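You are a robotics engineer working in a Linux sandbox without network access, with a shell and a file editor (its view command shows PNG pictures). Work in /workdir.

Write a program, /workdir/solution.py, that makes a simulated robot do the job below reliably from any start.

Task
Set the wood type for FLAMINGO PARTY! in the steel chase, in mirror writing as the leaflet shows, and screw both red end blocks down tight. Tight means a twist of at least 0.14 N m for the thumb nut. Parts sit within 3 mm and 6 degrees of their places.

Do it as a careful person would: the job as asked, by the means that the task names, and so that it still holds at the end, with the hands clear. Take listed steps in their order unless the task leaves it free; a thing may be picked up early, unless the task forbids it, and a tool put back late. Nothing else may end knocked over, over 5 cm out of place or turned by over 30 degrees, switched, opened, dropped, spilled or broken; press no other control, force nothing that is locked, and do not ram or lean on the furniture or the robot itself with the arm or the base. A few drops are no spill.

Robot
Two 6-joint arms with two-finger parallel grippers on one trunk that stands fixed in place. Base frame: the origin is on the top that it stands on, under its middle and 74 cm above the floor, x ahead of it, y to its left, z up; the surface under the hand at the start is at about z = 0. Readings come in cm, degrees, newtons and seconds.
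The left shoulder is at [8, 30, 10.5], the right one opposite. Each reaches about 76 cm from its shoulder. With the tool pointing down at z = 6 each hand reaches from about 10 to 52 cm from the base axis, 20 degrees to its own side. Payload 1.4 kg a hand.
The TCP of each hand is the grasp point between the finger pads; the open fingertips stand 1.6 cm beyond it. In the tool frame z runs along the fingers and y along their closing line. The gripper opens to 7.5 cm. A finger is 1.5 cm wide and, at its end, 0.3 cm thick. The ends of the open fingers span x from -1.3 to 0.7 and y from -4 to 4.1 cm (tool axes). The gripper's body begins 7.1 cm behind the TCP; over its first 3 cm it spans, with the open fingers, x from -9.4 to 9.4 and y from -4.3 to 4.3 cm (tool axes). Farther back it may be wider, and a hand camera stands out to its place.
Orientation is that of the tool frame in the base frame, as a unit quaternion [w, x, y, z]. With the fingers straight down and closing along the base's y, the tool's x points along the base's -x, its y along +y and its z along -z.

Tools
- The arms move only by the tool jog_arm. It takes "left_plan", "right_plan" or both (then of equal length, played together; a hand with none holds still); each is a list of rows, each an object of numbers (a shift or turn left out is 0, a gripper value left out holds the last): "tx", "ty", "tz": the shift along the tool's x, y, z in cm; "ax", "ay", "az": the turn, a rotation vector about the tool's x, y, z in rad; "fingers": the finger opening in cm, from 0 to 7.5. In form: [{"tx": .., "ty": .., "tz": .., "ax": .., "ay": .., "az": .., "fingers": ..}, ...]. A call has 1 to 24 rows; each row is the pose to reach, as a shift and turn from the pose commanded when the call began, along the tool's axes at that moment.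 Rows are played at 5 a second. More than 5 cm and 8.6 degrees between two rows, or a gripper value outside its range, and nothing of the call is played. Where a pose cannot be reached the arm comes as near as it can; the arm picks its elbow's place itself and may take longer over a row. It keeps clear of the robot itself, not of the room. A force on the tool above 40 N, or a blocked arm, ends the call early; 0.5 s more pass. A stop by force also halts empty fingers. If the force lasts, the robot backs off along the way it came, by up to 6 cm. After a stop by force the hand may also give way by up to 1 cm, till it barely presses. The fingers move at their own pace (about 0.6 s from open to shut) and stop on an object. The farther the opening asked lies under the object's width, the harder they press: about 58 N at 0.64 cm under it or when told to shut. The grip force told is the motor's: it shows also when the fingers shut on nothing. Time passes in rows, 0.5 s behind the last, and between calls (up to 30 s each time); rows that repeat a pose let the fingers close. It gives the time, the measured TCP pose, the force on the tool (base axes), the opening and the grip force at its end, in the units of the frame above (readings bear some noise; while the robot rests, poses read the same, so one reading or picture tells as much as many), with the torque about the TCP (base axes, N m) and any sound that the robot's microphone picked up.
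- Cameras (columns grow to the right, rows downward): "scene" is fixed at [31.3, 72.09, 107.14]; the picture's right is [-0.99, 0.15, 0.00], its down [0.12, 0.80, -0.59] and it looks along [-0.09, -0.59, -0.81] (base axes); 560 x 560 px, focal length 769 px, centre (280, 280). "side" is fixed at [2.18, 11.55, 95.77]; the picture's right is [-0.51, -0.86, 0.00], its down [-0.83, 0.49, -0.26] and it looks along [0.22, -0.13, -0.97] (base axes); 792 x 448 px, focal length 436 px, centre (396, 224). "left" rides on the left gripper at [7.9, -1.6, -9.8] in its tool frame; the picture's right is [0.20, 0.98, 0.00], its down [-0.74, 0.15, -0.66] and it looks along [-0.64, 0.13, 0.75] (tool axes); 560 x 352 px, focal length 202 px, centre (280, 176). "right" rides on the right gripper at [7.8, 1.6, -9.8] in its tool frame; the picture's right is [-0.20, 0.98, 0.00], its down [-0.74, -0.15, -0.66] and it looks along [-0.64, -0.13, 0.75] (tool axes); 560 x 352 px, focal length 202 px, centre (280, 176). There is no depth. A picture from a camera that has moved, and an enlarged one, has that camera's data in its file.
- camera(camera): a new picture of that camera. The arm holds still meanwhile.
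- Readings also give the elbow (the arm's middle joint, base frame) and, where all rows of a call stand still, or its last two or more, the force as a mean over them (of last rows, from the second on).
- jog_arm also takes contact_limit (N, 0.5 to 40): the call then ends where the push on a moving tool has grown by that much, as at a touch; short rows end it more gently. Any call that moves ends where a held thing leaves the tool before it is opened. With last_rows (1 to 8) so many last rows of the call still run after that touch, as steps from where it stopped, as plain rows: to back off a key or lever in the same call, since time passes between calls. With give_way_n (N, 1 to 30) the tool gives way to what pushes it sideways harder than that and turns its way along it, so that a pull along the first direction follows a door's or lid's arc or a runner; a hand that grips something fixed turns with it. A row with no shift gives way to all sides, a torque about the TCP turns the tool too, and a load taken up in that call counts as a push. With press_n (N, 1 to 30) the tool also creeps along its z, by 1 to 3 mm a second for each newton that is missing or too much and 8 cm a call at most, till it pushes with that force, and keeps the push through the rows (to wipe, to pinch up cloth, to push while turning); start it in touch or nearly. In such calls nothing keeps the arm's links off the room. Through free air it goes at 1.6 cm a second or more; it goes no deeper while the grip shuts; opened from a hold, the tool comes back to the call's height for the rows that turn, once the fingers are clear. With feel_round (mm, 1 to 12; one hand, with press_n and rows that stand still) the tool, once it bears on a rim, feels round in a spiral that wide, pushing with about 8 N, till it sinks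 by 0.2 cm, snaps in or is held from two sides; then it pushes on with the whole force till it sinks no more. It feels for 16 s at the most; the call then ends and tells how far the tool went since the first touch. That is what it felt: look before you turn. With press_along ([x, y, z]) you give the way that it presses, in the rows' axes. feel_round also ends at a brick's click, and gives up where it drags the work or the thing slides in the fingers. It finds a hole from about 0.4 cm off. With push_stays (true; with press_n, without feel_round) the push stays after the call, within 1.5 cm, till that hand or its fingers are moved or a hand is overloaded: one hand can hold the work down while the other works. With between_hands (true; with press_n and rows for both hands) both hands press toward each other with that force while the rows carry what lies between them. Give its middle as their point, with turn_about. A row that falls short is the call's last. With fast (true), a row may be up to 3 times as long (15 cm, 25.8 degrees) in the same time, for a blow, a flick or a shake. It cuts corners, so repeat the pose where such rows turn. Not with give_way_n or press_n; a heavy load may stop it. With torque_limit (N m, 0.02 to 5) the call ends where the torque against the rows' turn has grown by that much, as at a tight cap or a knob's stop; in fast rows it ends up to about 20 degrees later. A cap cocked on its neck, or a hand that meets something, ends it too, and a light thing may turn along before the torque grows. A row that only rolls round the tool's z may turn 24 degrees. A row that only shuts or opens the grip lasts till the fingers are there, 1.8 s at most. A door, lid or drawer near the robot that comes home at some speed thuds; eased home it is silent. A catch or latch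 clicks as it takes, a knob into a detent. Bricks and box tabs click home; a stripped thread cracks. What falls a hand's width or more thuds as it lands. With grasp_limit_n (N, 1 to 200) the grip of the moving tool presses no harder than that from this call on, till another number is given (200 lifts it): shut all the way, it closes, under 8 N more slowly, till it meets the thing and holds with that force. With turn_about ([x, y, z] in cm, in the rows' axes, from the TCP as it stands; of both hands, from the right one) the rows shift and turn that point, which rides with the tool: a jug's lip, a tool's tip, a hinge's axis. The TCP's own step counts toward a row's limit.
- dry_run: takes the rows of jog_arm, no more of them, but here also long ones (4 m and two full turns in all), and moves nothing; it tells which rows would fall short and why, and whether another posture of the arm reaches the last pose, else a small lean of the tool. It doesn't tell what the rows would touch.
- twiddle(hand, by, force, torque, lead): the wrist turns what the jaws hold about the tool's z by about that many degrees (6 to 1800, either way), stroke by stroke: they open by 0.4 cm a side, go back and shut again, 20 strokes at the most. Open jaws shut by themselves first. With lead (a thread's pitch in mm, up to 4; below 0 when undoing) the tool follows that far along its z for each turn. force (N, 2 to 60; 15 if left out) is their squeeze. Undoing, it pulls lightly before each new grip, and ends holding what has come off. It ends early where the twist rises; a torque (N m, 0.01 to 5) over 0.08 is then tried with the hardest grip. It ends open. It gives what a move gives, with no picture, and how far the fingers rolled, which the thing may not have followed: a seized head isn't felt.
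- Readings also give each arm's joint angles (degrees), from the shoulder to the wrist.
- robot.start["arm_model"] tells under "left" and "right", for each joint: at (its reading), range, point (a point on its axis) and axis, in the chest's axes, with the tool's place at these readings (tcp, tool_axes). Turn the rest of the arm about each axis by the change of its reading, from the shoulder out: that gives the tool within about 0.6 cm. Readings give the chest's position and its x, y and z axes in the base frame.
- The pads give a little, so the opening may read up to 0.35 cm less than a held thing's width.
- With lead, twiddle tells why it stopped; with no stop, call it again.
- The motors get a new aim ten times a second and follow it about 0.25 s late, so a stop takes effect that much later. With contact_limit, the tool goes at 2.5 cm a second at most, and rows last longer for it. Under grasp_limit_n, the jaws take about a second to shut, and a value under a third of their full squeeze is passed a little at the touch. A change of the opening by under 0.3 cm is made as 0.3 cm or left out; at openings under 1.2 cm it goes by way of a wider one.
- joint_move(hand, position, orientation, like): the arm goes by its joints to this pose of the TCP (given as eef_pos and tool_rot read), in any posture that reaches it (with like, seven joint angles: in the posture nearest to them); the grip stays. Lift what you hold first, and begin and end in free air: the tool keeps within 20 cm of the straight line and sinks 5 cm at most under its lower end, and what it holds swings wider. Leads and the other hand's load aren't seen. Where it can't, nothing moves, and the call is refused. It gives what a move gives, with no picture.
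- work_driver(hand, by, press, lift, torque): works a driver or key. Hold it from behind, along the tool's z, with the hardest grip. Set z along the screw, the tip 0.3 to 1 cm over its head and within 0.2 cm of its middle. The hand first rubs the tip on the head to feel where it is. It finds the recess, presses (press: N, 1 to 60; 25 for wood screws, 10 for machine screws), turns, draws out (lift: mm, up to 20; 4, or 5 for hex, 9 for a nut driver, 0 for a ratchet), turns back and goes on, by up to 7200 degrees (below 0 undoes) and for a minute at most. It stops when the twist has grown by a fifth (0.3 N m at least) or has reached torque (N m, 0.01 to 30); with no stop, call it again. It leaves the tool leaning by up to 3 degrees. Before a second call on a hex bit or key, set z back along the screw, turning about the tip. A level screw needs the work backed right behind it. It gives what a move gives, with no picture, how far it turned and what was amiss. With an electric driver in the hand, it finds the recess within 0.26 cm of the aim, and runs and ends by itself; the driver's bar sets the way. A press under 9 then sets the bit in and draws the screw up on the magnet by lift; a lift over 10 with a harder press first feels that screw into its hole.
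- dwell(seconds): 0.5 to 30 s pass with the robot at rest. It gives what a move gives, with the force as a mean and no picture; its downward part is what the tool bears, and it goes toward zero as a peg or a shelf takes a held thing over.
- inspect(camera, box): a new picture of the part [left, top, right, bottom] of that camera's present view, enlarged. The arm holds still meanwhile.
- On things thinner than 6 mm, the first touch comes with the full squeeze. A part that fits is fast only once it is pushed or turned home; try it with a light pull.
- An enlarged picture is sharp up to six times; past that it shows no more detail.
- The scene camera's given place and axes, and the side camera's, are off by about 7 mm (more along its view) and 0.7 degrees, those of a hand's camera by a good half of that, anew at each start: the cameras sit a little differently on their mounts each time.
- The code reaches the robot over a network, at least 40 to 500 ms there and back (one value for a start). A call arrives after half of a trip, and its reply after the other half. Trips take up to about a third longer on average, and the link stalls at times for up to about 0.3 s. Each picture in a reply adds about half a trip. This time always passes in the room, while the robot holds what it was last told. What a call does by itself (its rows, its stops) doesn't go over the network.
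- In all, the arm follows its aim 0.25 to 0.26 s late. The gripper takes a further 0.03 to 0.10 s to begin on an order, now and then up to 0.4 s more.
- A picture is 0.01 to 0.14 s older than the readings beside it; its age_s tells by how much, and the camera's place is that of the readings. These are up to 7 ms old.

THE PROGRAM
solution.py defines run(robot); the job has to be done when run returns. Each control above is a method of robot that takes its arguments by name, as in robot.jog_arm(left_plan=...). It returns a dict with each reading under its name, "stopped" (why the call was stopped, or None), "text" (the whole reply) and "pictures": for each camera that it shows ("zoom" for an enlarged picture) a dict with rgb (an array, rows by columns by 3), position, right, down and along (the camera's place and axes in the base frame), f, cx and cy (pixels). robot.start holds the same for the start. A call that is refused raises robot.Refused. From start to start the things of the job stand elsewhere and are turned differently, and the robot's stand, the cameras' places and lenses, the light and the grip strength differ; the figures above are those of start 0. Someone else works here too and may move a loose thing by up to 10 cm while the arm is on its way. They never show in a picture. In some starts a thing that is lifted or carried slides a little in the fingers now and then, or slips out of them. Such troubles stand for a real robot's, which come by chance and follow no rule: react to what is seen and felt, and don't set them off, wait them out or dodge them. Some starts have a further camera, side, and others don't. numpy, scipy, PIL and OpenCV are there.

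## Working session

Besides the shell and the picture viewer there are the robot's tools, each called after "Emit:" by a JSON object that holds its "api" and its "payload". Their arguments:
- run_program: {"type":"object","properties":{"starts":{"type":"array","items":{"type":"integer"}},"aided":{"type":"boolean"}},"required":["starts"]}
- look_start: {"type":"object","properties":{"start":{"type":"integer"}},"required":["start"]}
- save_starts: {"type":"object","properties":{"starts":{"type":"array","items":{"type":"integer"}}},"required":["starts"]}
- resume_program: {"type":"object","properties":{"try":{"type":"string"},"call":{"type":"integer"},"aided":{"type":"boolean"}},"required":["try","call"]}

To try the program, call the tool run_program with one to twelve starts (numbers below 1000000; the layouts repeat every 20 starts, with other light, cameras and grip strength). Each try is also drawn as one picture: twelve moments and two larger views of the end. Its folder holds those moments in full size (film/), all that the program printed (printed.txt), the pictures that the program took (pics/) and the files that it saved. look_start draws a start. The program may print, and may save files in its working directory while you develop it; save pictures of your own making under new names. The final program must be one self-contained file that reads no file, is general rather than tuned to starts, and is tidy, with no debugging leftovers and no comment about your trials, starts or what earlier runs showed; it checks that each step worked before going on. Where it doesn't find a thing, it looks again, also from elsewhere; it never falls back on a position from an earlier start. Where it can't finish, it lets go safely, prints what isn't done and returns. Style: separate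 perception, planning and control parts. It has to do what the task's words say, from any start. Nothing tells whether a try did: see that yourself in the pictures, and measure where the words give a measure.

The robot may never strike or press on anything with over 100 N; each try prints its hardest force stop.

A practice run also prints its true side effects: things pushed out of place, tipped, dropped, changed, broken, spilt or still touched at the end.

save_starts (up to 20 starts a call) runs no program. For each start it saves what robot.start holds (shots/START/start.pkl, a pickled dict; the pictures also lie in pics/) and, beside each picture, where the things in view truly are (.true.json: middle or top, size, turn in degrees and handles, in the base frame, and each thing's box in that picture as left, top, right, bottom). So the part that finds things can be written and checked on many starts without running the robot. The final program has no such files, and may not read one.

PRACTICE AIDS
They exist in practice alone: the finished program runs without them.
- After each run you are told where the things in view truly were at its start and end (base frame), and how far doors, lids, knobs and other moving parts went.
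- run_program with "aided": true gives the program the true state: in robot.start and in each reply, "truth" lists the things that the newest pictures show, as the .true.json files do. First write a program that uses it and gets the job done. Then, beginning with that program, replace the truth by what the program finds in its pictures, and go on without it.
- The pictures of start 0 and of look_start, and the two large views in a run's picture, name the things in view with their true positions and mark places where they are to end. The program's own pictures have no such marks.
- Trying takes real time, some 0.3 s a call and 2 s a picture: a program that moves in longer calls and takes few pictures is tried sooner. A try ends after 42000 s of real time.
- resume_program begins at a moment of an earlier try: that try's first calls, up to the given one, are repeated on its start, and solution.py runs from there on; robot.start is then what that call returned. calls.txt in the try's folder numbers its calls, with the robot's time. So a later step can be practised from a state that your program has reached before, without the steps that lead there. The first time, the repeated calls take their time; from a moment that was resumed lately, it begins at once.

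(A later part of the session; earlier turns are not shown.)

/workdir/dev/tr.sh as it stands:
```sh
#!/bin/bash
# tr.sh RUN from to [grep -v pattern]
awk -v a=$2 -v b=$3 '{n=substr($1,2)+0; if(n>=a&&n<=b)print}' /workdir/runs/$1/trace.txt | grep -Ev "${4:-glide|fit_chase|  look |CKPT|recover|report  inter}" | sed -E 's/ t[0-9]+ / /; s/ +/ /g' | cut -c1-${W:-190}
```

```bash
cd /workdir/dev; W=170 ./tr.sh 024_start9 196 350 "glide|fit_chase|  look |CKPT|recover|report  inter|grip|dry_run"
```

```text
#196 DROP M [-0.96 -9.79 3.36 y0.0 t0.2]
#197 bring_to_seat RAISED Interrupted('dropped')
#204 recognise_fallen -> <A? q0.78 [1.61 1.57 -0.01 y-1.2 t0.1]>
#204 recognise -> <A? q0.78 [1.61 1.57 -0.01 y-1.2 t0.1]>
#205 recognise_fallen -> <M? q0.99 [-0.44 -14.70 2.29 y-42.9 t0.0]>
#205 recognise -> <M? q0.99 [-0.44 -14.70 2.29 y-42.9 t0.0]>
#205 look_at [-1.99 -4.58 3.29] -> True
#205 find M [-1.99 -4.58 3.29] -> None
#206 choose_grasp M [2.70 -3.20 0.42 y0.0 t0.0] -> (G(right c28.5 d0 o4.0 [-1.21 -15.53 2.02 y47.1 t45.0]) <M? q0.99 [-0.44 -14.70 2.29 y-42.9 t0.0]>)
#209 recognise_fallen -> <M? q0.99 [-0.67 -15.14 1.04 y140.7 t90.0]>
#209 recognise -> <M? q0.99 [-0.67 -15.14 1.04 y140.7 t90.0]>
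#209 identify -> <M? q0.99 [-0.67 -15.14 1.04 y140.7 t90.0]>
#213 fetch M [2.70 -3.20 0.42 y0.0 t0.0] -> None
#213 bring_to_seat RAISED Interrupted("the M doesn't go into its place as it is held")
#219 fit_held -> <M q0.96 [-2.54 -14.89 4.34 y-150.7 t88.5]>
#223 put_aside [2.70 -3.20 0.42 y0.0 t0.0] -> None
#223 find M [ -2.78 -14.93 1.22] -> None
#224 choose_grasp M [2.70 -3.20 0.42 y0.0 t0.0] -> (G(right c9.5 d0 o4.0 [-1.68 -16.55 2.19 y-60.0 t25.0]) <M? q1.00 [-2.57 -15.01 1.03 y30.0 t90.0]>)
#228 recognise_fallen -> <balloon? q1.00 [-2.29 -15.30 2.29 y30.2 t0.0]>
#228 recognise -> <balloon? q1.00 [-2.29 -15.30 2.29 y30.2 t0.0]>
#229 recognise_fallen -> <M? q0.99 [-2.39 -15.13 2.28 y30.9 t0.2]>
#229 recognise -> <M? q0.99 [-2.39 -15.13 2.28 y30.9 t0.2]>
#229 identify -> <M? q0.99 [-2.39 -15.13 2.28 y30.9 t0.2]>
#229 fetch RAISED Interrupted('the M needs another grasp')
#230 find M [ -2. -16. 1.04] -> None
#231 choose_grasp M [2.70 -3.20 0.42 y0.0 t0.0] -> (G(right c28.5 d0 o3.5 [-3.36 -15.71 2.01 y31.0 t45.0]) <M? q0.99 [-2.39 -15.13 2.28 y30.9 t0.2]>)
#234 recognise_fallen -> <balloon? q0.93 [-3.52 -15.29 1.67 y-166.6 t65.3]>
#234 recognise -> <balloon? q0.93 [-3.52 -15.29 1.67 y-166.6 t65.3]>
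#234 identify -> <balloon? q0.93 [-3.52 -15.29 1.67 y-166.6 t65.3]>
#234 fetch RAISED Interrupted('the M needs another grasp')
#235 find M [ -2.39 -15.13 1.14] -> None
#236 choose_grasp M [2.70 -3.20 0.42 y0.0 t0.0] -> (G(right c26.1 d0 o3.1 [-2.54 -15.02 2.48 y5.0 t13.4]) <balloon? q0.93 [-3.52 -15.29 1.67 y-166.6 t65.3]>)
#239 recognise_fallen -> <M? q0.99 [-2.36 -15.08 2.28 y-149.1 t0.0]>
#239 recognise -> <M? q0.99 [-2.36 -15.08 2.28 y-149.1 t0.0]>
#240 recognise_fallen -> <M? q0.98 [-2.36 -15.09 2.27 y-149.0 t0.1]>
#240 recognise -> <M? q0.98 [-2.36 -15.09 2.27 y-149.0 t0.1]>
#240 identify -> <M? q0.98 [-2.36 -15.09 2.27 y-149.0 t0.1]>
#240 fetch RAISED Interrupted('the M needs another grasp')
#240 find M [ -2.48 -15.32 1.19] -> None
#241 choose_grasp M [2.70 -3.20 0.42 y0.0 t0.0] -> (G(right c28.8 d0 o4.0 [-2.94 -14.12 2.00 y-59.0 t45.0]) <M? q0.98 [-2.36 -15.09 2.27 y-149.0 t0.1]>)
#244 recognise_fallen -> <M? q0.98 [-2.75 -14.86 1.04 y-144.0 t90.0]>
#244 recognise -> <M? q0.98 [-2.75 -14.86 1.04 y-144.0 t90.0]>
#244 identify -> <M? q0.98 [-2.75 -14.86 1.04 y-144.0 t90.0]>
#249 fetch M [2.70 -3.20 0.42 y0.0 t0.0] -> None
#249 bring_to_seat RAISED Interrupted("the M doesn't go into its place as it is held")
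#255 fit_held -> <M q0.97 [-2.52 -13.16 4.66 y-150.0 t87.4]>
#259 put_aside [2.70 -3.20 0.42 y0.0 t0.0] -> None
#259 find M [ -2.62 -12.89 1.32] -> None
#260 choose_grasp M [2.70 -3.20 0.42 y0.0 t0.0] -> (G(right c9.8 d0 o4.0 [-1.62 -14.65 2.12 y120.0 t30.0]) <M? q1.00 [-2.57 -13.01 1.03 y30.0 t90.0]>)
#264 recognise_fallen -> <M? q0.98 [-2.01 -13.77 2.24 y27.2 t24.5]>
#264 recognise -> <M? q0.98 [-2.01 -13.77 2.24 y27.2 t24.5]>
#264 identify -> <M? q0.98 [-2.01 -13.77 2.24 y27.2 t24.5]>
#264 fetch RAISED Interrupted('the M needs another grasp')
#265 find M [ -2. -14. 1.04] -> None
#266 choose_grasp M [2.70 -3.20 0.42 y0.0 t0.0] -> (G(right c27.3 d0 o4.0 [-2.58 -12.65 2.32 y-64.2 t30.1]) <M? q0.98 [-2.01 -13.77 2.24 y27.2 t24.5]>)
#270 recognise_fallen -> <M? q0.98 [-2.68 -12.32 1.47 y-150.3 t85.2]>
#270 recognise -> <M? q0.98 [-2.68 -12.32 1.47 y-150.3 t85.2]>
#270 identify -> <M? q0.98 [-2.68 -12.32 1.47 y-150.3 t85.2]>
#274 fetch M [2.70 -3.20 0.42 y0.0 t0.0] -> None
#274 bring_to_seat RAISED Interrupted("the M doesn't go into its place as it is held")
#280 fit_held -> <M q0.86 [3.63 -5.24 4.46 y29.3 t88.1]>
#284 put_aside [2.70 -3.20 0.42 y0.0 t0.0] -> None
#284 find M [ 3.46 -5. 1.45] -> None
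#285 choose_grasp M [2.70 -3.20 0.42 y0.0 t0.0] -> (G(right c9.1 d0 o4.0 [4.54 -6.94 1.87 y120.0 t45.0]) <M? q1.00 [3.43 -5.01 1.04 y30.0 t90.0]>)
#289 recognise_fallen -> <M? q0.82 [4.35 -5.31 1.30 y-30.7 t90.0]>
#289 recognise -> <M? q0.82 [4.35 -5.31 1.30 y-30.7 t90.0]>
#289 identify -> <M? q0.82 [4.35 -5.31 1.30 y-30.7 t90.0]>
#289 fetch RAISED Interrupted('the M needs another grasp')
#290 find M [ 4. -6. 1.04] -> None
#291 choose_grasp M [2.70 -3.20 0.42 y0.0 t0.0] -> (G(right c8.9 d0 o3.5 [2.43 -4.16 2.13 y-30.8 t45.0]) <M? q0.82 [4.35 -5.31 1.30 y-30.7 t90.0]>)
#295 recognise_fallen -> <balloon? q0.79 [-3.89 -4.48 3.07 y97.7 t41.3]>
#295 recognise -> <L? q0.66 [-3.19 -3.91 1.30 y-96.5 t5.5]>
#296 recognise_fallen -> <M? q0.97 [4.21 -5.47 1.04 y21.9 t89.9]>
#296 recognise -> <M? q0.97 [4.21 -5.47 1.04 y21.9 t89.9]>
#296 identify -> <M? q0.97 [4.21 -5.47 1.04 y21.9 t89.9]>
#296 fetch RAISED Interrupted('the M needs another grasp')
#297 find M [ 3.36 -4.72 1.3 ] -> None
#298 choose_grasp M [2.70 -3.20 0.42 y0.0 t0.0] -> (G(right c9.1 d0 o4.0 [5.04 -7.54 1.88 y111.9 t45.0]) <M? q0.97 [4.21 -5.47 1.04 y21.9 t89.9]>)
#303 recognise_fallen -> <M? q0.98 [4.20 -5.37 1.96 y-47.7 t33.5]>
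#303 recognise -> <M? q0.98 [4.20 -5.37 1.96 y-47.7 t33.5]>
#303 identify -> <M? q0.98 [4.20 -5.37 1.96 y-47.7 t33.5]>
#303 fetch RAISED Interrupted('the M needs another grasp')
#304 find M [ 4.63 -6.53 1.04] -> None
#305 choose_grasp M [2.70 -3.20 0.42 y0.0 t0.0] -> (G(right c27.2 d0 o3.5 [3.58 -4.68 2.30 y135.1 t13.8]) <M? q0.98 [4.20 -5.37 1.96 y-47.7 t33.5]>)
#308 recognise_fallen -> <balloon? q0.99 [4.41 -6.59 2.00 y31.4 t49.6]>
#308 recognise -> <balloon? q0.99 [4.41 -6.59 2.00 y31.4 t49.6]>
#309 recognise_fallen -> <M? q0.99 [4.05 -6.00 2.29 y-149.1 t0.3]>
#309 recognise -> <M? q0.99 [4.05 -6.00 2.29 y-149.1 t0.3]>
#309 identify -> <M? q0.99 [4.05 -6.00 2.29 y-149.1 t0.3]>
#309 fetch RAISED Interrupted('the M needs another grasp')
#310 find M [ 3.69 -5.01 1.01] -> None
#311 choose_grasp M [2.70 -3.20 0.42 y0.0 t0.0] -> (G(right c28.8 d0 o3.5 [3.08 -6.57 2.02 y30.9 t45.0]) <M? q0.99 [4.05 -6.00 2.29 y-149.1 t0.3]>)
#315 recognise_fallen -> <M? q0.94 [4.09 -5.94 2.28 y-149.3 t0.2]>
#315 recognise -> <M? q0.94 [4.09 -5.94 2.28 y-149.3 t0.2]>
#315 identify -> <M? q0.94 [4.09 -5.94 2.28 y-149.3 t0.2]>
#320 fetch M [2.70 -3.20 0.42 y0.0 t0.0] -> None
#320 bring_to_seat RAISED Interrupted("the M doesn't go into its place as it is held")
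#326 fit_held -> <M q0.62 [6.80 -7.07 4.76 y120.2 t83.0]>
#330 put_aside [2.70 -3.20 0.42 y0.0 t0.0] -> None
#330 find M [ 6.78 -7.04 1.56] -> None
#331 choose_grasp M [2.70 -3.20 0.42 y0.0 t0.0] -> (G(right c9.2 d0 o3.5 [5.46 -5.06 2.13 y-60.0 t45.0]) <M? q1.00 [6.57 -6.99 1.30 y120.0 t90.0]>)
#334 recognise_fallen -> <M? q0.78 [6.06 -8.71 1.30 y-71.9 t89.9]>
#334 recognise -> <M? q0.78 [6.06 -8.71 1.30 y-71.9 t89.9]>
#334 identify -> <M? q0.78 [6.06 -8.71 1.30 y-71.9 t89.9]>
#334 fetch RAISED Interrupted('the M needs another grasp')
#335 find M [ 6. -6. 1.3] -> None
#336 choose_grasp M [2.70 -3.20 0.42 y0.0 t0.0] -> (G(right c9.8 d0 o3.5 [5.51 -7.02 2.45 y107.7 t25.0]) <M? q0.78 [6.06 -8.71 1.30 y-71.9 t89.9]>)
#340 recognise_fallen -> <M? q0.85 [6.01 -8.66 1.31 y-74.0 t89.7]>
#340 recognise -> <M? q0.85 [6.01 -8.66 1.31 y-74.0 t89.7]>
#340 identify -> <M? q0.85 [6.01 -8.66 1.31 y-74.0 t89.7]>
#345 fetch M [2.70 -3.20 0.42 y0.0 t0.0] -> None
#345 bring_to_seat RAISED Interrupted("the M doesn't go into its place as it is held")
```

```bash
cd /workdir/dev; sed -n 250,628p src/p1.py
```

```text
        beside = view.project(points + 0.1 * np.cross(directions, Z)) - pixels
        pitch = np.abs((beside * normals).sum(1)) * GRID_PITCH / 0.1
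        offsets = np.arange(-np.ceil(reach) - 1, np.ceil(reach) + 1.01, 0.5)
        line = view.project(points[:, None] + np.linspace(-0.85, 0.85, 14)[:, None] * directions[:, None])
        probes = line[:, :, None] + normals[:, None, None] * offsets[:, None]
        clear = sample(self.clear, probes) > 0.99
        counts = clear.sum(1)
        profile = (sample(self.ridges, probes) * clear).sum(1) / np.maximum(counts, 1)
        allowed = (counts >= 8) & (np.abs(offsets) <= np.minimum(reach, 0.45 * pitch)[:, None])
        allowed &= (pitch > 6)[:, None]
        rows = np.arange(len(points))
        at = np.argmax(np.where(allowed, profile, -9), 1).clip(1, len(offsets) - 2)
        before, top, after = (profile[rows, at + k] for k in (-1, 0, 1))
        found = allowed[rows, at] & (top >= np.maximum(before, after)) & (top > 0)
        found &= np.minimum(counts[rows, at - 1], counts[rows, at + 1]) >= 8
        targets = (pixels * normals).sum(1) + offsets[at] + 0.5 * peak_offset(before, top, after)
        return (points[found], normals[found], targets[found], np.minimum(top[found], 2),
                allowed.any(1).sum())

    def border(self, reach):
        view = self.view
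        seen = (view.depth(BORDER_POINTS) > 3) & view.inside(view.project(BORDER_POINTS), -reach)
        points = BORDER_POINTS[seen]
        if not len(points):
            return points, np.zeros((0, 2)), np.zeros(0)
        pixels, normals = view.across(points, BORDER_DIRECTIONS[seen])
        offsets = np.arange(-reach - 5, reach + 6.0)
        probes = pixels[:, None] + normals[:, None] * offsets[:, None]
        green, bright = sample(self.green, probes) > 0.5, sample(view.rgb, probes).min(2) > 70
        ends = green[:, :-6] & green[:, 2:-4] & ~green[:, 3:-3] & ~green[:, 6:] & bright[:, 6:]
        outermost = ends.shape[1] - 1 - np.argmax(ends[:, ::-1], 1)
        targets = (pixels * normals).sum(1) + offsets[outermost + 2]
        found = ends.any(1)
        return points[found], normals[found], targets[found]

    def solve(self, points, normals, targets, weights, sigma):
        view = self.view
        for _ in range(3):
            misses = targets - (view.project(points) * normals).sum(1)
            pull = -view.pull(np.eye(4), points, normals) @ adjoint(view.pose)
            weighted = pull.T * weights * robust_weights(misses, sigma)
            self.information = weighted @ pull + self.prior
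            gradient = weighted @ misses + self.prior @ log6(inv(view.pose) @ self.guess)
            view.pose = view.pose @ exp6(np.linalg.solve(self.information, gradient))
        return misses


PLAN_STEP = 0.4


def find_rectangle(plan, origin, half, yaws):
    """The pose of the rectangle that covers the highest values of a plan, and their mean."""
    reach = round(np.linalg.norm(half) / PLAN_STEP) + 1
    plan = cv2.copyMakeBorder(np.float32(plan), *[reach] * 4, cv2.BORDER_CONSTANT, value=0)
    best = (-np.inf, None)
    for yaw in yaws:
        corners = apply(turn(Z, yaw), np.c_[rectangle(half[0], -half[1], half[1]), np.zeros(4)])
        stencil = np.zeros((2 * reach + 1,) * 2, np.float32)
        cv2.fillConvexPoly(stencil, np.int32(16 * (corners[:, 1::-1] / PLAN_STEP + reach)), 1, shift=4)
        _, score, _, cell = cv2.minMaxLoc(cv2.matchTemplate(plan, stencil, cv2.TM_CCORR))
        if score > best[0]:
            best = (score, flat(*(origin + PLAN_STEP * np.array(cell[::-1])), 0, yaw))
    return best[1], best[0] * PLAN_STEP ** 2 / (4 * half.prod())


def find_mat(pictures):
    """The mat's rough pose in the base frame, or None. What one camera misses, another sees."""
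    low, high = np.array([0, -70]), np.array([70, 70])
    plans = []
    for picture in pictures:
        view = View(picture, told_pose(picture))
        plans.append(view.from_above(np.float32(mat_mask(view.rgb)), MAT_THICKNESS, low, high, PLAN_STEP))
    plan = np.minimum(sum(plans), 1) + 0.5 * sum(plans)
    rough, cover = find_rectangle(plan, low, MAT_HALF, range(-20, 21))
    return shift(z=MAT_THICKNESS) @ rough if cover > 0.4 else None


# ======================================================================================
# Perception: the chase, the parts and the fingertips
# ======================================================================================

CHASE_POINTS, CHASE_DIRECTIONS = outline_points(CHASE_HALF, CHASE_TOP, 0.25)
ALL_ATTITUDES = [turn(Z, yaw) @ turn(X, tilt) @ turn(Z, spin)
                 for tilt, spins in ((0, 1), (30, 8), (60, 12), (90, 12), (120, 12), (150, 8), (180, 1))
                 for spin in np.arange(spins) * 360 / spins for yaw in range(0, 360, 18)]


def find_edges(view, pixels, normals, sides, reach):
    """Where the colour changes as expected along each normal, as offsets from the pixels.

    sides lists for each point and colour class +1 where the class should lie behind the edge,
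    -1 where it should lie ahead of it and 0 where it doesn't matter.
    """
    offsets = np.arange(-reach - 3, reach + 3.01, 0.5)
    probes = pixels[:, None] + normals[:, None] * offsets[:, None]
    likeness = sum(sample(view.colours[name], probes) * sign[:, None] for name, sign in sides.items())
    change = (likeness[:, :-12] + likeness[:, 2:-10] - likeness[:, 10:-2] - likeness[:, 12:]) / 2
    rgb = sample(view.smooth, probes)
    slope = np.linalg.norm(rgb[:, 2:] - rgb[:, :-2], axis=2)
    offsets = offsets[6:-6]
    fitness = np.clip(change, 0, 1) * np.sqrt(slope[:, 5:-5]) * np.exp(-(offsets / reach) ** 2 / 2)
    rows, at = np.arange(len(pixels)), np.argmax(fitness, 1)
    found = change[rows, at] > 0.3
    at = at + np.argmax([slope[rows, at + 5 + k] for k in range(-2, 3)], 0) - 2
    fine = peak_offset(*(slope[rows, at + 5 + k] for k in (-1, 0, 1)))
    return 0.5 * (at + fine) - reach, found & view.inside(pixels, 3)


def improve_pose(view, pose, points, normals, targets, sigma, guess, freedom):
    """Gauss-Newton steps that bring edge points onto their targets, held back by a guess."""
    prior = np.diag(1 / freedom ** 2)
    for _ in range(3):
        misses = targets - (view.project(apply(pose, points)) * normals).sum(1)
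        pull = view.pull(pose, points, normals)
        weighted = pull.T * robust_weights(misses, sigma) / 8   # neighbouring points err alike
        pose = pose @ exp6(np.linalg.solve(weighted @ pull + prior,
                                           weighted @ misses + prior @ log6(inv(pose) @ guess)))
    return pose, misses


def fit_chase(view, guess, slack=0.5, need_end=False):
    """The chase's pose by the outer edges of its top, or None where they don't fit."""
    pose, freedom = guess, spread((slack, slack / 2, 1e-3), (1e-2, 1e-2, 3 * slack))
    first = np.ceil(slack * view.focal / view.pose[2, 3] + 1)
    for reach in (first, max(3, first // 2), 2, 2):
        pixels, normals = view.across(apply(pose, CHASE_POINTS), CHASE_DIRECTIONS @ pose[:3, :3].T)
        sides = {'steel': np.full(len(pixels), 0.3), 'green': np.full(len(pixels), -0.3)}
        offsets, found = find_edges(view, pixels, normals, sides, reach)
        targets = (pixels * normals).sum(1) + offsets
        pose, misses = improve_pose(view, pose, CHASE_POINTS[found], normals[found], targets[found],
                                    reach / 6, guess, freedom)
    on_side = np.abs(CHASE_DIRECTIONS[found][np.abs(misses) < 0.7, 1]) > 0.5
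    return pose if on_side.sum() >= 25 and (~on_side).sum() >= 20 * need_end else None


def find_chase(view):
    """Looks for the chase all over the mat; both of its ends have to be in the picture."""
    steel = view.colours['steel'] - view.colours['green']
    plan = view.from_above(steel, CHASE_TOP, -MAT_HALF, MAT_HALF, PLAN_STEP)
    rough, cover = find_rectangle(plan, -MAT_HALF, CHASE_HALF, range(-40, 41, 2))
    return fit_chase(view, rough, 1.0, need_end=True) if cover > 0.4 else None


def judge(view, shape, pose):
    """The part at that pose, with how well the picture agrees."""
    scale = 40
    patch = Patch(view, shape, apply(pose, shape.middle), 1.3 * shape.radius + 0.2, scale)
    cover = patch.coverage(shape, pose)
    (body, mark), (body_area, mark_area) = (cover * patch.votes).sum((0, 1)), cover.sum((0, 1))
    quality = min((body + mark) / (body_area + mark_area + 1), (mark + 20) / (mark_area + 20) + 0.4)
    return Part(shape, pose, quality, (body + mark) / scale ** 2)


def fit_part(view, shape, guess, freedom, slack=0.3, usable=slice(None)):
    """Moves a part from a guess till its edges, or the usable ones, lie on those in the picture."""
    pose, (all_points, directions) = guess, (column[usable] for column in shape.edges)
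    first = max(3, np.ceil(slack * view.scale(apply(guess, shape.middle))))
    for reach in (first, max(3, first // 1.5), max(3, first // 3), 3, 2):
        drawn = view.draw(shape, pose)
        pixels, normals = view.across(apply(pose, all_points), directions @ pose[:3, :3].T)
        behind, ahead = (drawn[tuple(np.int32((pixels + k * normals + 0.5).clip(0, view.size - 1)).T[::-1])]
                         for k in (-1.6, 1.6))
        visible = behind != ahead
        if visible.sum() < 12:
            break
        points, pixels, normals = all_points[visible], pixels[visible], normals[visible]
        sides = {name: 1.0 * (behind[visible] == label) - (ahead[visible] == label)
                 for name, label in ((shape.body, BODY), (shape.mark, MARK))}
        offsets, found = find_edges(view, pixels, normals, sides, reach)
        targets = (pixels * normals).sum(1) + offsets
        pose, _ = improve_pose(view, pose, points[found], normals[found], targets[found],
                               reach / 4, guess, freedom)
    return judge(view, shape, pose)


def shortlist(view, point, candidates, slack, count):
    """The best of many (shape, pose) guesses near a point, each slid to its best place."""
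    scale = 12
    radius = max(shape.radius for shape, _ in candidates)
    patch = Patch(view, candidates[0][0], point, 1.15 * radius + slack, scale)
    margin = round(slack * scale)
    ranked = []
    for shape, pose in candidates:
        stencil = patch.coverage(shape, pose)[margin:-margin, margin:-margin]
        _, score, _, at = cv2.minMaxLoc(cv2.matchTemplate(patch.votes, stencil, cv2.TM_CCORR))
        ranked.append((score, shape, pose, (np.array(at) - margin) * patch.FINE))
    ranked.sort(key=lambda entry: -entry[0])
    chosen = []
    for _, shape, pose, slide in ranked:
        if not any(shape is s and angle_between(pose, p) < 18 for s, p in chosen):
            middle = apply(pose, shape.middle)
            moved = patch.camera.on_plane(patch.camera.project(middle) + slide, middle[2])
            chosen.append((shape, shift(*(moved - middle)) @ pose))
        if len(chosen) == count:
            break
    return chosen


def recognise(view, bench, colour, point):
    """The loose part of that colour near a point, by trying every kind in every direction."""
    excess = np.abs(point[:2]) - MAT_HALF
    outward = np.eye(3)[np.argmax(excess)] * np.sign(point)
    candidates = []
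    for shape in SHAPES_BY_COLOUR[colour]:
        for tilt in (0, 20) if -0.8 < excess.max() < 2 else (0,):
            for yaw in range(0, 1 if shape is NUT else 360, 15):
                attitude = turn(np.cross(Z, outward), tilt) @ turn(Z, yaw)
                candidates.append((shape, bench.rest(shape, point, attitude)[0]))
    fits = [fit_loose(view, bench, *entry) for entry in shortlist(view, point, candidates, 1.2, 6)]
    part = confirm(view, best_of(fits))
    missing = bench.missing(colour, point)
    if part.quality < GOOD_FIT + 0.1 and 0 < len(missing) <= 3:
        return best_of([part, recognise_fallen(view, bench, missing, point)])
    return part


def recognise_fallen(view, bench, shapes, point):
    """A part of one of these kinds in any attitude, also where it lies on the chase or its type."""
    on_ray = [view.on_plane(view.project(point), z) for z in (1.0, 2.0, 3.7)]
    middles = [on_ray[0]] if bench.beside_chase(on_ray[1]) > 1 else [on_ray[1]]
    if any(np.linalg.norm(part.centre[:2] - on_ray[2][:2]) < 2 for part in bench.fixed()):
        middles.append(on_ray[2])
    fits = []
    for middle in middles:
        candidates = [(shape, shift(*middle) @ attitude @ shift(*-shape.middle))
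                      for shape in shapes for attitude in ALL_ATTITUDES]
        fits += [fit_fallen(view, bench, *entry) for entry in shortlist(view, middle, candidates, 1.2, 10)]
    fits += [fit_fallen(view, bench, part.shape, part.pose) for part in sorted(fits, key=merit)[-4:]]
    return best_of(fits)


def fit_fallen(view, bench, shape, pose):
    """Fits a part that may lean on anything. On the chase, some of it is likely to be hidden."""
    part = fit_part(view, shape, pose, spread(0.7, 15), 0.45)
    pose = part.pose
    if shape is NUT:
        axis = pose[:3, 2] * np.sign(pose[2, 2])
        level = unit(np.cross(Z + 1e-3 * X, axis))
        pose = frame(np.c_[level, np.cross(axis, level), axis], part.centre) @ shift(*-shape.middle)
    if bench.beside_chase(part.centre) < 0.5:
        return Part(shape, pose, min(part.quality + 0.15, 0.9), part.evidence, certain=False)
    lying = bench.fallen(shape, pose)
    middle = view.on_plane(view.project(part.centre), lying.centre[2])
    resting = fit_loose(view, bench, shape, shift(*(middle - lying.centre)) @ lying.pose)
    return replace(resting if resting.quality > part.quality - 0.06 else replace(part, pose=pose), certain=False)


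def fit_loose(view, bench, shape, pose):
    """Fits a loose part, given that it rests on something."""
    return fit_part(view, shape, *bench.rest(shape, apply(pose, shape.middle), frame(pose[:3, :3])))


def confirm(view, part):
    """Says how certain a part's kind is. A letter with no top or bottom stays the way it lies."""
    part = replace(part, certain=part.quality > GOOD_FIT + 0.06 and view.elevation(part.centre) > 33)
    if part.shape in LOOKALIKES:
        part = tell_by_gap(view, part)
    if part.shape.name in SAME_UPSIDE_DOWN and part.pose[0, 0] < 0:
        return replace(part, pose=part.pose @ turn(Z, 180))
    return part


def tell_by_gap(view, part):
    """Tells I from ! by the gap over the dot."""
    patch = Patch(view, part.shape, part.centre, 2.2, 50)
    bar = patch.coverage(TYPE['I'], part.pose)
    woodiness = []
    for pose in (part.pose, part.pose @ turn(Z, 180)):
        gap = np.uint8(patch.coverage(TYPE['!'], pose)[..., 0] - bar[..., 0] > 0.9)
        core = cv2.erode(gap, np.ones((5, 5))) > 0
        if core.sum() < 15:
            return replace(part, certain=False)
        woodiness.append((patch.votes[core].mean(0) @ (0.5, -0.5), pose))
    most, pose = max(woodiness, key=lambda entry: entry[0])
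    return replace(part, shape=TYPE['!' if most > 0 else 'I'], pose=pose, certain=part.certain and abs(most) > 0.4)


def identify(view, bench, part):
    """A second, closer opinion on a known part: its kind, its way round and its exact pose."""
    middle, colour = part.centre, part.shape.body
    if not part.is_upright or bench.beside_chase(middle) < 0.5:
        return best_of([fit_fallen(view, bench, part.shape, part.pose), recognise(view, bench, colour, middle)])
    attitudes = [frame(part.pose[:3, :3]) @ turn(Z, yaw) for yaw in (0, 180)[:1 + (colour == 'wood')]]
    candidates = [(shape, bench.rest(shape, middle, attitude)[0])
                  for shape in SHAPES_BY_COLOUR[colour] for attitude in attitudes]
    fits = [fit_loose(view, bench, *entry) for entry in shortlist(view, middle, candidates, 0.9, 4)]
    found = confirm(view, best_of(fits))
    if found.quality > GOOD_FIT + 0.1 and part.may_be(found.shape):
        return found
    return best_of([found, recognise(view, bench, colour, middle)])


def fit_held(view, tool, shape, hold):
    """A part between the fingers. It can only have slid along the pads or swung between them."""
    closing, along = np.abs(hold[1:3, :3]) > 0.7
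    sideways = apply(hold, shape.edges[0])[:, 1] * np.sign(apply(inv(tool), view.pose[:3, 3])[1])
    off_pads = sideways < sideways.max() - 0.25     # the finger on the camera's side hides a strip
    freedom = spread(np.where(closing, 0.1, np.where(along, 0.08, 0.2)), np.where(closing, 4, 1))
    part = fit_part(view, shape, tool @ hold, freedom, usable=off_pads)
    if part.quality > 0.62 and distance(part.pose, tool @ hold) < 0.4:
        return part
    swings = [(shape, tool @ turn(Y, angle, Z * 1.2) @ hold) for angle in range(-48, 49, 8)]
    freedom = spread(np.where(closing, 0.06, 0.6), np.where(closing, 12, 1.5))
    fits = [fit_part(view, shape, pose, freedom)
            for _, pose in shortlist(view, apply(tool @ hold, shape.middle), swings, 1.0, 3)]
    return max([part] + fits, key=lambda fit: merit(fit) * np.exp(-angle_between(fit.pose, tool @ hold) / 90))


def fit_seated(view, shape, pose):
    """A part in the chase: type may stand off along its row, a part on a stud may stand high."""
    play = (0.15, 0.5, 0.1) if shape.body == 'wood' else (0.07, 0.07, 0.6)
    part = fit_part(view, shape.when_seated, pose, spread(play, 3), 0.5)
    if shape.body == 'wood':    # its neighbours hide its body: only the face counts
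        part = judge(view, replace(shape, prisms=shape.prisms[1:]), part.pose)
    return replace(part, shape=shape)


def merit(part):
    return part.evidence * abs(part.quality)


def best_of(parts):
    return max(parts, key=merit)


def is_gone(view, part):
    """True where the picture shows mostly bare mat or table in a part's place."""
    covered = view.draw(part.shape, part.pose) > 0
    return (view.colours['green'] + view.colours['steel'])[covered].mean() > 0.4


def explained(view, colour, parts):
    """The pixels that those of these parts take up which have that colour."""
    mask = np.zeros(view.size[::-1], np.uint8)
    for part in parts:
        if part.shape.body == colour and view.shows(part.centre, -part.shape.radius):
            mask |= view.draw(part.shape, part.pose)
    return cv2.dilate(mask, np.ones((3, 3))) > 0


def is_new(view, part, known):
    """False where a part that was made out is mostly just one of the known ones again."""
    covered = view.draw(part.shape, part.pose) > 0
    return explained(view, part.shape.body, known)[covered].sum() < 0.6 * covered.sum()


def spots(view, colour, known):
    """Places in the work area where a colour shows that the known parts don't explain."""
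    image = view.colours[colour].copy()
    if colour == 'wood':
        image += view.colours['ink'] * ramp(cv2.blur(image, (7, 7)), 0.15, 0.4)
    image[explained(view, colour, known)] = 0
    step, height = 0.25, 0.7 if colour == 'brass' else 1.2
    plan = view.from_above(image, height, WORK_AREA[0] - 2, WORK_AREA[1] + 2, step)
    plan = cv2.GaussianBlur(plan, (0, 0), 0.8 / step)
    peaks = np.argwhere((plan == cv2.dilate(plan, np.ones((9, 9)))) & (plan > 0.27))
    points = np.c_[WORK_AREA[0] - 2 + step * peaks, np.full(len(peaks), height)]
    within = ((points[:, :2] > WORK_AREA[0]) & (points[:, :2] < WORK_AREA[1])).all(1)
    return points[within][np.argsort(-plan[tuple(peaks[within].T)])]


def find_fingertip(view, expected):
    """The pixel of a fingertip's outermost corner, which points to the top of the picture."""
    scale = view.focal / 13
    dark = cv2.morphologyEx(np.uint8(view.colours['ink'] > 0.5), cv2.MORPH_OPEN, np.ones((3, 3)))
    _, pieces = cv2.connectedComponents(dark)
    rows, columns = np.indices(dark.shape)
    near = np.hypot(columns - expected[0], rows - expected[1]) < 1.8 * scale
    fingers = np.intersect1d(pieces[near], pieces[-1])
    finger = near & np.isin(pieces, fingers[fingers > 0])
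    if not finger.any():
        return None
    top = rows[finger].min()
    slices = [columns[finger & (rows == round(top + cm * scale))] for cm in (0.12, 0.4)]
    if not (0.12 < len(slices[0]) / scale < 0.55 and 0.3 < len(slices[1]) / scale < 0.95):
        return None
    return np.array([slices[0].mean(), top - 0.5])
```

```bash
cd /workdir/runs; for f in */trace.txt; do n=$(grep -c " fetch .*-> None" $f); s=$(grep -E "left the tool|slipped" $f | grep RAISED | cut -d' ' -f1 | tr '\n' ' '); [ $n -gt 0 ] && echo -n "${f%/*}:$n[$s] "; done; echo; cd ../dev; cat slides.py | head -30; W=150 ./tr.sh 024_start12 232 251 "fit_chase|CKPT|recover|report  inter|dry_run"
```

```text
007_start2:5[] 007_start5:6[] 013_start1:24[] 013_start18:30[] 013_start3:24[] 013_start7:13[] 017_start4:10[] 017_start6:2[#55 ] 017_start8:12[] 017_start9:12[#185 #315 ] 019_start4:10[] 019_start6:10[#278 ] 019_start8:22[] 019_start9:22[] 022_start4:2[] 023_start6:4[] 024_start12:20[#239 ] 024_start9:19[] 
import sys,re,glob
for pat in sys.argv[1:]:
  for d in sorted(glob.glob(f'/workdir/runs/{pat}*')):
    L=open(d+'/trace.txt').read().split('\n'); print(d)
    for i,l in enumerate(L):
        if ' slide_in ' in l and '->' in l:
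            ok='True' in l; g=L[i-2 if ok else i-1]; g0=L[i-3 if ok else i-2]
            h=next(x for x in L[i::-1] if 'fit_held' in x)
            f=lambda g:re.sub(r'\s+',' ',g.split('err')[1])
            print(l.split()[0],'OK  ' if ok else 'FAIL',h.split('<')[1].split()[0][:2],g.split()[3][0],g.split()[4],'t'+g.split(']')[0].split('t')[-1],f(g0)[:21],'|',f(g)[:-7])
#232 glide right [-2.36 -7.86 6.42 y89.9 t0.0] err [-0.14 0.03 -0.04] [-0.3 0.5 -0.4] F [ 0.8 0.6 -0.7] w 2.50
#233 look right V1 [-2.63 -7.84 6.32 y89.5 t0.9]
#234 fit_held -> <F q0.89 [-2.18 -7.73 3.56 y-0.6 t0.9]>
#235 glide right [-2.84 -7.39 4.60 y90.1 t7.8] err [-0.07 0.07 0.02] [-0.1 0.1 -0.3] F [ 1. -0.4 0.1] w 2.50
#236 glide right [-2.83 -7.39 3.17 y90.1 t0.3] err [ 0.03 -0.06 0.58] [-0.3 -0.6 -0.1] F [-0.6 0.3 4.5] w 2.50
#236 slide_in [2.70 -8.62 0.42 y0.0 t0.0] -> False
#238 glide right [-2.79 -7.45 6.25 y90.0 t0.4] err [ 0.13 0.03 -0.09] [-0.1 -0.1 0. ] F [ 0. -1.4 0.2] w 2.54
#239 ! jog_arm stopped in row 1 (right hand): the held thing left the tool; the commanded pose is now the measured one {}
#239 travel RAISED Interrupted('the right arm was stopped: stopped in row 1 (right hand): the held thing left the tool; the commanded pose is now the 
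#240 grip right 0 w 0.00 [-2.40 -7.05 6.87 y88.5 t1.4]
#241 grip right 0.90 w 0.99 [-2.42 -7.02 6.86 y88.5 t1.4]
#243 glide right [-1.77 -6.86 11.60 y34.9 t0.0] err [ 0.01 -0.01 -0.08] [-0.1 -0.1 -0.1] F [-0.2 -0.2 -0.4] w 7.47
#244 look right V1 [-1.87 -6.68 11.50 y35.0 t0.1]
#244 find_chase -> [-5.02 0.19 0.00 y-0.1 t0.0]
#245 recognise_fallen -> <F? q0.90 [-2.09 -7.85 0.12 y-1.2 t5.4]>
#245 recognise -> <F? q0.90 [-2.09 -7.85 0.12 y-1.2 t5.4]>
#245 look_at [-1.84 -6.91 4.14] -> True
#245 find F [-1.84 -6.91 4.14] -> None
#246 choose_grasp F [2.70 -8.62 0.42 y0.0 t0.0] -> (G(right c10.8 d0 o2.1 [-2.29 -8.02 2.91 y-1.2 t5.4]) <F? q0.90 [-2.09 -7.85 0.12 y-1.2 t5.4]>)
#247 glide right [-2.29 -8.13 6.43 y-1.2 t5.4] err [ 0.01 -0.1 0.11] [-0.1 0. -0.1] F [ 0.1 -0.5 -0.3] w 4.46
#248 look right V1 [-2.34 -8.08 6.58 y-1.3 t5.3]
#249 recognise_fallen -> <F? q0.90 [-1.94 -8.02 0.52 y-0.9 t11.7]>
#249 recognise -> <F? q0.90 [-1.94 -8.02 0.52 y-0.9 t11.7]>
#249 identify -> <F? q0.90 [-1.88 -8.02 0.39 y-0.6 t11.2]>
#250 glide right [-2.10 -8.03 5.04 y-0.6 t0.2] err [-0.03 -0. 0.06] [ 0.2 -0. 0.1] F [-0.2 -0.5 0. ] w 2.98
#251 glide right [-2.10 -8.03 3.02 y-0.6 t0.2] err [-0.02 0. 0.68] [ 0.1 -0.2 0.1] F [0.2 0.9 7.6] w 2.98
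#251 fetch RAISED Interrupted("the fingers didn't get round the F")
```

```bash
cd /workdir/dev; W=150 ./tr.sh 024_start12 58 130 "fit_chase|CKPT|recover|report  inter|dry_run|  look |recognise_fallen|find "; grep find_chase ../runs/024_start12/trace.txt | cut -c1-80 | head -12; cat ../runs/024_start12/printed.txt
```

```text
#58 glide right [-6.18 -17.08 6.24 y89.5 t0.1] err [-0.03 -0.1 -0.1 ] [0. 0.2 0.2] F [-0.9 -0.4 -1.1] w 2.50
#58 DROP F [-6.22 -17.07 3.40 y-0.3 t0.4]
#59 glide right [-3.75 -12.62 6.24 y89.8 t0.2] err [-0.02 -0.04 0.02] [ 0.2 -0.1 -0. ] F [-2.3 -0.6 -1.5] w 3.79
#59 bring_to_seat RAISED Interrupted('dropped')
#60 grip right 0 w 0.00 [-3.71 -12.60 6.27 y89.8 t0.0]
#61 grip right 0.90 w 0.99 [-3.73 -12.60 6.28 y89.8 t0.2]
#63 glide right [-3.63 -12.45 11.60 y28.0 t0.0] err [ 0.06 -0.08 -0.12] [-0.2 -0.1 0.4] F [-1. -1. -1.1] w 7.47
#65 recognise -> <F q0.94 [-5.66 -17.61 0.00 y-2.1 t0.1]>
#65 look_at [ -3.71 -12.49 3.53] -> True
#66 choose_grasp F [2.70 -8.62 0.42 y0.0 t0.0] -> (G(right c8.8 d0 o3.0 [-5.93 -17.60 2.83 y-2.1 t9.9]) <F q0.94 [-5.66 -17.61 0.00 y-2.1 t0.1]>)
#67 glide right [-5.93 -17.60 6.33 y-2.1 t9.9] err [0.02 0.06 0.15] [-0.1 -0. 0. ] F [-0.1 0.4 -0.3] w 4.46
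#69 recognise -> <T q0.96 [-9.47 -16.48 0.01 y0.1 t0.2]>
#70 identify -> <F q0.94 [-5.65 -17.60 0.01 y-2.0 t0.1]>
#71 glide right [-5.92 -17.60 4.48 y-2.0 t9.9] err [-0.04 -0.01 0.05] [-0. 0.3 -0.2] F [0.2 0.1 1.2] w 2.98
#72 glide right [-5.92 -17.60 2.84 y-2.0 t9.9] err [-0.08 -0.05 0.48] [-0. 0.3 -0. ] F [-0.7 0. 5.2] w 2.96
#73 glide right [-5.92 -17.60 2.84 y-2.0 t9.9] err [-0.09 0.05 0.44] [-0. 0.2 0.1] F [-1. 0.3 8.4] w 2.96
#74 glide right [-5.92 -17.60 2.84 y-2.0 t9.9] err [-0.34 -0.11 0.05] [ 0.1 0.7 -0. ] F [-1.6 0.3 7.4] w 2.96
#75 glide right [-5.92 -17.60 2.84 y-2.0 t9.9] err [-0.43 -0.09 -0.07] [-0. 1.1 -0.2] F [-1.8 0.2 4. ] w 2.96
#76 grip right 0 w 1.49 [-6.33 -17.68 2.72 y-2.2 t8.8]
#77 glide right [-5.92 -17.60 6.33 y-2.0 t9.9] err [-0.11 -0.08 -0.58] [-0.4 0.5 0.2] F [ 0.2 0.1 -0.6] w 1.47
#77 fetch F [2.70 -8.62 0.42 y0.0 t0.0] -> None
#77 bring_to_seat RAISED Interrupted("the F doesn't go into its place as it is held")
#78 grip right 0 w 1.47 [-6.04 -17.68 5.75 y-1.8 t9.4]
#79 glide right [-6.04 -17.68 6.25 y-1.8 t9.4] err [-0.04 -0. -0.45] [-0. -0. -0.] F [-0.2 0. 0.3] w 1.47
#81 glide right [3.30 -10.00 6.25 y-0.0 t8.9] err [-0.02 -0.12 -0.7 ] [-0.6 0.4 -0.1] F [-1. -0.6 -0.1] w 1.47
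#83 fit_held -> <F q0.82 [4.23 -10.81 2.85 y-1.7 t1.5]>
#84 glide right [3.20 -9.54 2.46 y1.0 t9.0] err [-0.09 -0.12 0.09] [-0.4 0.3 -0.3] F [0.8 0.6 8.3] w 1.47
#86 grip right 2.98 w 2.98 [3.16 -9.73 2.61 y0.6 t8.8]
#87 glide right [3.16 -9.73 6.61 y0.6 t8.8] err [-0.11 -0.07 -0.6 ] [-0.3 0.5 0.1] F [ 0.3 0. -0.3] w 2.98
#87 put_aside [2.70 -8.62 0.42 y0.0 t0.0] -> None
#88 choose_grasp F [2.70 -8.62 0.42 y0.0 t0.0] -> (G(right c1.5 d1 o4.0 [4.00 -10.14 2.83 y90.0 t10.0]) <F q1.00 [4.00 -10.00 0.00 y0.0 t0.0]>)
#89 glide right [3.05 -9.81 6.51 y0.7 t8.3] err [-0.03 -0.04 -0.47] [ 0. 0.2 -0.1] F [ 0.5 -0.6 0. ] w 2.98
#90 glide right [4.00 -10.14 6.33 y90.0 t10.0] err [-0.08 -0.03 -0.3 ] [-0.3 0.4 -0.1] F [-0.4 0.6 -0.1] w 4.48
#92 recognise -> <! q0.88 [4.10 -15.26 -0.00 y-1.0 t0.2]>
#93 recognise -> <F q0.93 [3.48 -8.95 0.00 y-0.7 t0.3]>
#93 recognise -> <thumb nut q0.97 [9.02 -13.19 -0.00 y-4.2 t0.0]>
#94 identify -> <F q0.95 [3.47 -8.94 -0.00 y-0.6 t0.4]>
#95 glide right [3.50 -9.09 4.47 y89.4 t10.3] err [-0.03 -0.16 -0.4 ] [-0.6 0.3 -0.1] F [ 0.3 -0.6 0.2] w 3.98
#96 glide right [3.50 -9.09 4.47 y89.4 t10.3] err [-0.12 -0.04 -0.26] [-0.1 0.6 0. ] F [-0.6 0.1 -0.3] w 3.98
#97 glide right [3.50 -9.09 4.47 y89.4 t10.3] err [ 0.01 -0.03 -0.27] [-0.3 0.2 -0.1] F [ 0.6 0.6 -1.1] w 3.98
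#98 glide right [3.50 -9.09 4.47 y89.4 t10.3] err [-0.29 -0.15 -0.16] [-0.3 0.5 0.2] F [-0.2 -0.6 0. ] w 3.98
#99 glide right [3.49 -9.09 2.82 y89.4 t10.3] err [-0.16 -0.05 -0.07] [-0. 0.2 0.1] F [0.5 0. 0.5] w 3.98
#100 glide right [3.49 -9.09 2.82 y89.4 t10.3] err [ 0.04 0.02 -0.22] [-0.1 -0.1 -0.2] F [-0.1 0. 0. ] w 3.98
#101 glide right [3.49 -9.09 2.82 y89.4 t10.3] err [-0.14 -0.05 -0.12] [-0.1 0.3 -0.1] F [ 1.5 0.1 -0.5] w 3.98
#102 glide right [3.49 -9.09 2.82 y89.4 t10.3] err [-0.1 -0.1 -0.13] [-0.3 0.2 -0.1] F [-0.6 0.1 -0.9] w 3.98
#103 grip right 0 w 2.50 [3.45 -9.18 2.76 y89.5 t9.9]
#104 glide right [3.50 -9.09 6.34 y89.4 t10.3] err [-0.01 -0.03 -0.23] [-0. 0.1 -0. ] F [-0.1 -0.4 -0.8] w 2.50
#104 fetch F [2.70 -8.62 0.42 y0.0 t0.0] -> None
#106 glide right [-2.29 -8.66 6.20 y90.0 t9.7] err [-0.13 0. -0.09] [-0.1 0.4 -0.2] F [0.8 0.6 0. ] w 2.50
#108 fit_held -> <F q0.86 [-1.71 -8.48 3.24 y-0.6 t0.5]>
#109 glide right [-2.87 -8.08 4.71 y91.2 t13.1] err [-0.01 -0.02 -0.1 ] [ 0.1 0. -0.2] F [-0.2 -0.2 0.2] w 2.50
#110 glide right [-2.85 -8.08 3.28 y90.6 t9.8] err [-0.29 -0.1 0.69] [-0. 0.2 -0.1] F [-1.9 0.2 7.9] w 2.50
#110 slide_in [2.70 -8.62 0.42 y0.0 t0.0] -> False
#112 glide right [-3.14 -8.18 6.47 y90.4 t9.8] err [ 0.01 0.02 -0.07] [ 0.2 -0.4 -0. ] F [ 0. -0.3 -1.1] w 2.50
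#113 glide right [0.67 0.59 8.60 y41.5 t0.0] err [ 0.07 0.04 -0.03] [ 0.3 -0.2 -0. ] F [-1.8 -0.7 0.6] w 2.50
#114 find_chase -> [-4.99 0.29 0.00 y0.0 t0.0]
#115 recognise -> <balloon? q0.98 [2.00 0.60 1.38 y156.4 t62.0]>
#115 look_at [0 0] -> True
#117 glide right [-2.82 -8.51 6.36 y90.4 t9.8] err [-0.06 -0.03 -0.11] [-0.2 0.2 -0.4] F [0.1 1. 0.9] w 2.50
#119 fit_held -> <F q0.88 [-2.27 -8.32 3.51 y0.4 t0.3]>
#120 glide right [-2.85 -7.18 4.68 y90.6 t13.2] err [-0.05 0.03 0.03] [-0.3 0.1 0.1] F [ 0. -0.3 -0.3] w 2.50
#121 glide right [-2.83 -7.18 3.25 y89.9 t9.9] err [ 0.06 -0.09 0.53] [-0.3 -0.2 0.2] F [-0.8 0. 6.5] w 2.50
#121 slide_in [2.70 -8.52 0.42 y0.0 t0.0] -> False
#123 glide right [-2.76 -7.27 6.29 y90.1 t9.6] err [ 0.04 -0.07 -0.07] [-0.1 0.1 0.1] F [ 1.4 -0.4 0. ] w 2.50
#124 glide right [0.67 0.60 8.60 y41.6 t0.0] err [-0. -0.04 0.02] [ 0.3 -0.1 0.2] F [-1.8 -2.5 -0.2] w 2.50
#125 find_chase -> [-5.00 0.27 0.00 y0.0 t0.0]
#126 recognise -> <balloon? q0.97 [2.48 1.16 0.77 y-32.2 t47.4]>
#126 look_at [0 0] -> True
#128 glide right [-2.82 -8.50 6.33 y90.0 t9.9] err [ 0.01 -0.06 -0.07] [-0.4 0.1 -0.1] F [0.9 0.5 0.2] w 2.50
#130 fit_held -> <F q0.88 [-2.24 -8.37 3.54 y0.4 t0.5]>
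#4 t4 find_chase -> [-5.01 0.20 0.00 y-0.0 t0.0]
#114 t114 find_chase -> [-4.99 0.29 0.00 y0.0 t0.0]
#125 t130 find_chase -> [-5.00 0.27 0.00 y0.0 t0.0]
#136 t147 find_chase -> [-5.00 0.27 0.00 y-0.0 t0.0]
#147 t165 find_chase -> [-5.00 0.26 0.00 y0.0 t0.0]
#176 t203 find_chase -> [-5.01 0.25 0.00 y-0.0 t0.0]
#189 t222 find_chase -> [-5.01 0.25 0.00 y-0.1 t0.0]
#200 t239 find_chase -> [-5.02 0.25 0.00 y-0.1 t0.0]
#211 t256 find_chase -> [-5.01 0.25 0.00 y-0.1 t0.0]
#244 t293 find_chase -> [-5.02 0.19 0.00 y-0.1 t0.0]
#517 t753 find_chase -> [-5.01 0.22 0.00 y-0.0 t0.0]
#530 t772 find_chase -> [-5.02 0.21 0.00 y-0.1 t0.0]
Stopped: the I can't be found.
Not in place or not tight: I, N, G, O, flamingo, P, A, R, T, Y, !, balloon, end block, end block, thumb nut, thumb nut
calls 958 t 1386.3 cpu 407
```

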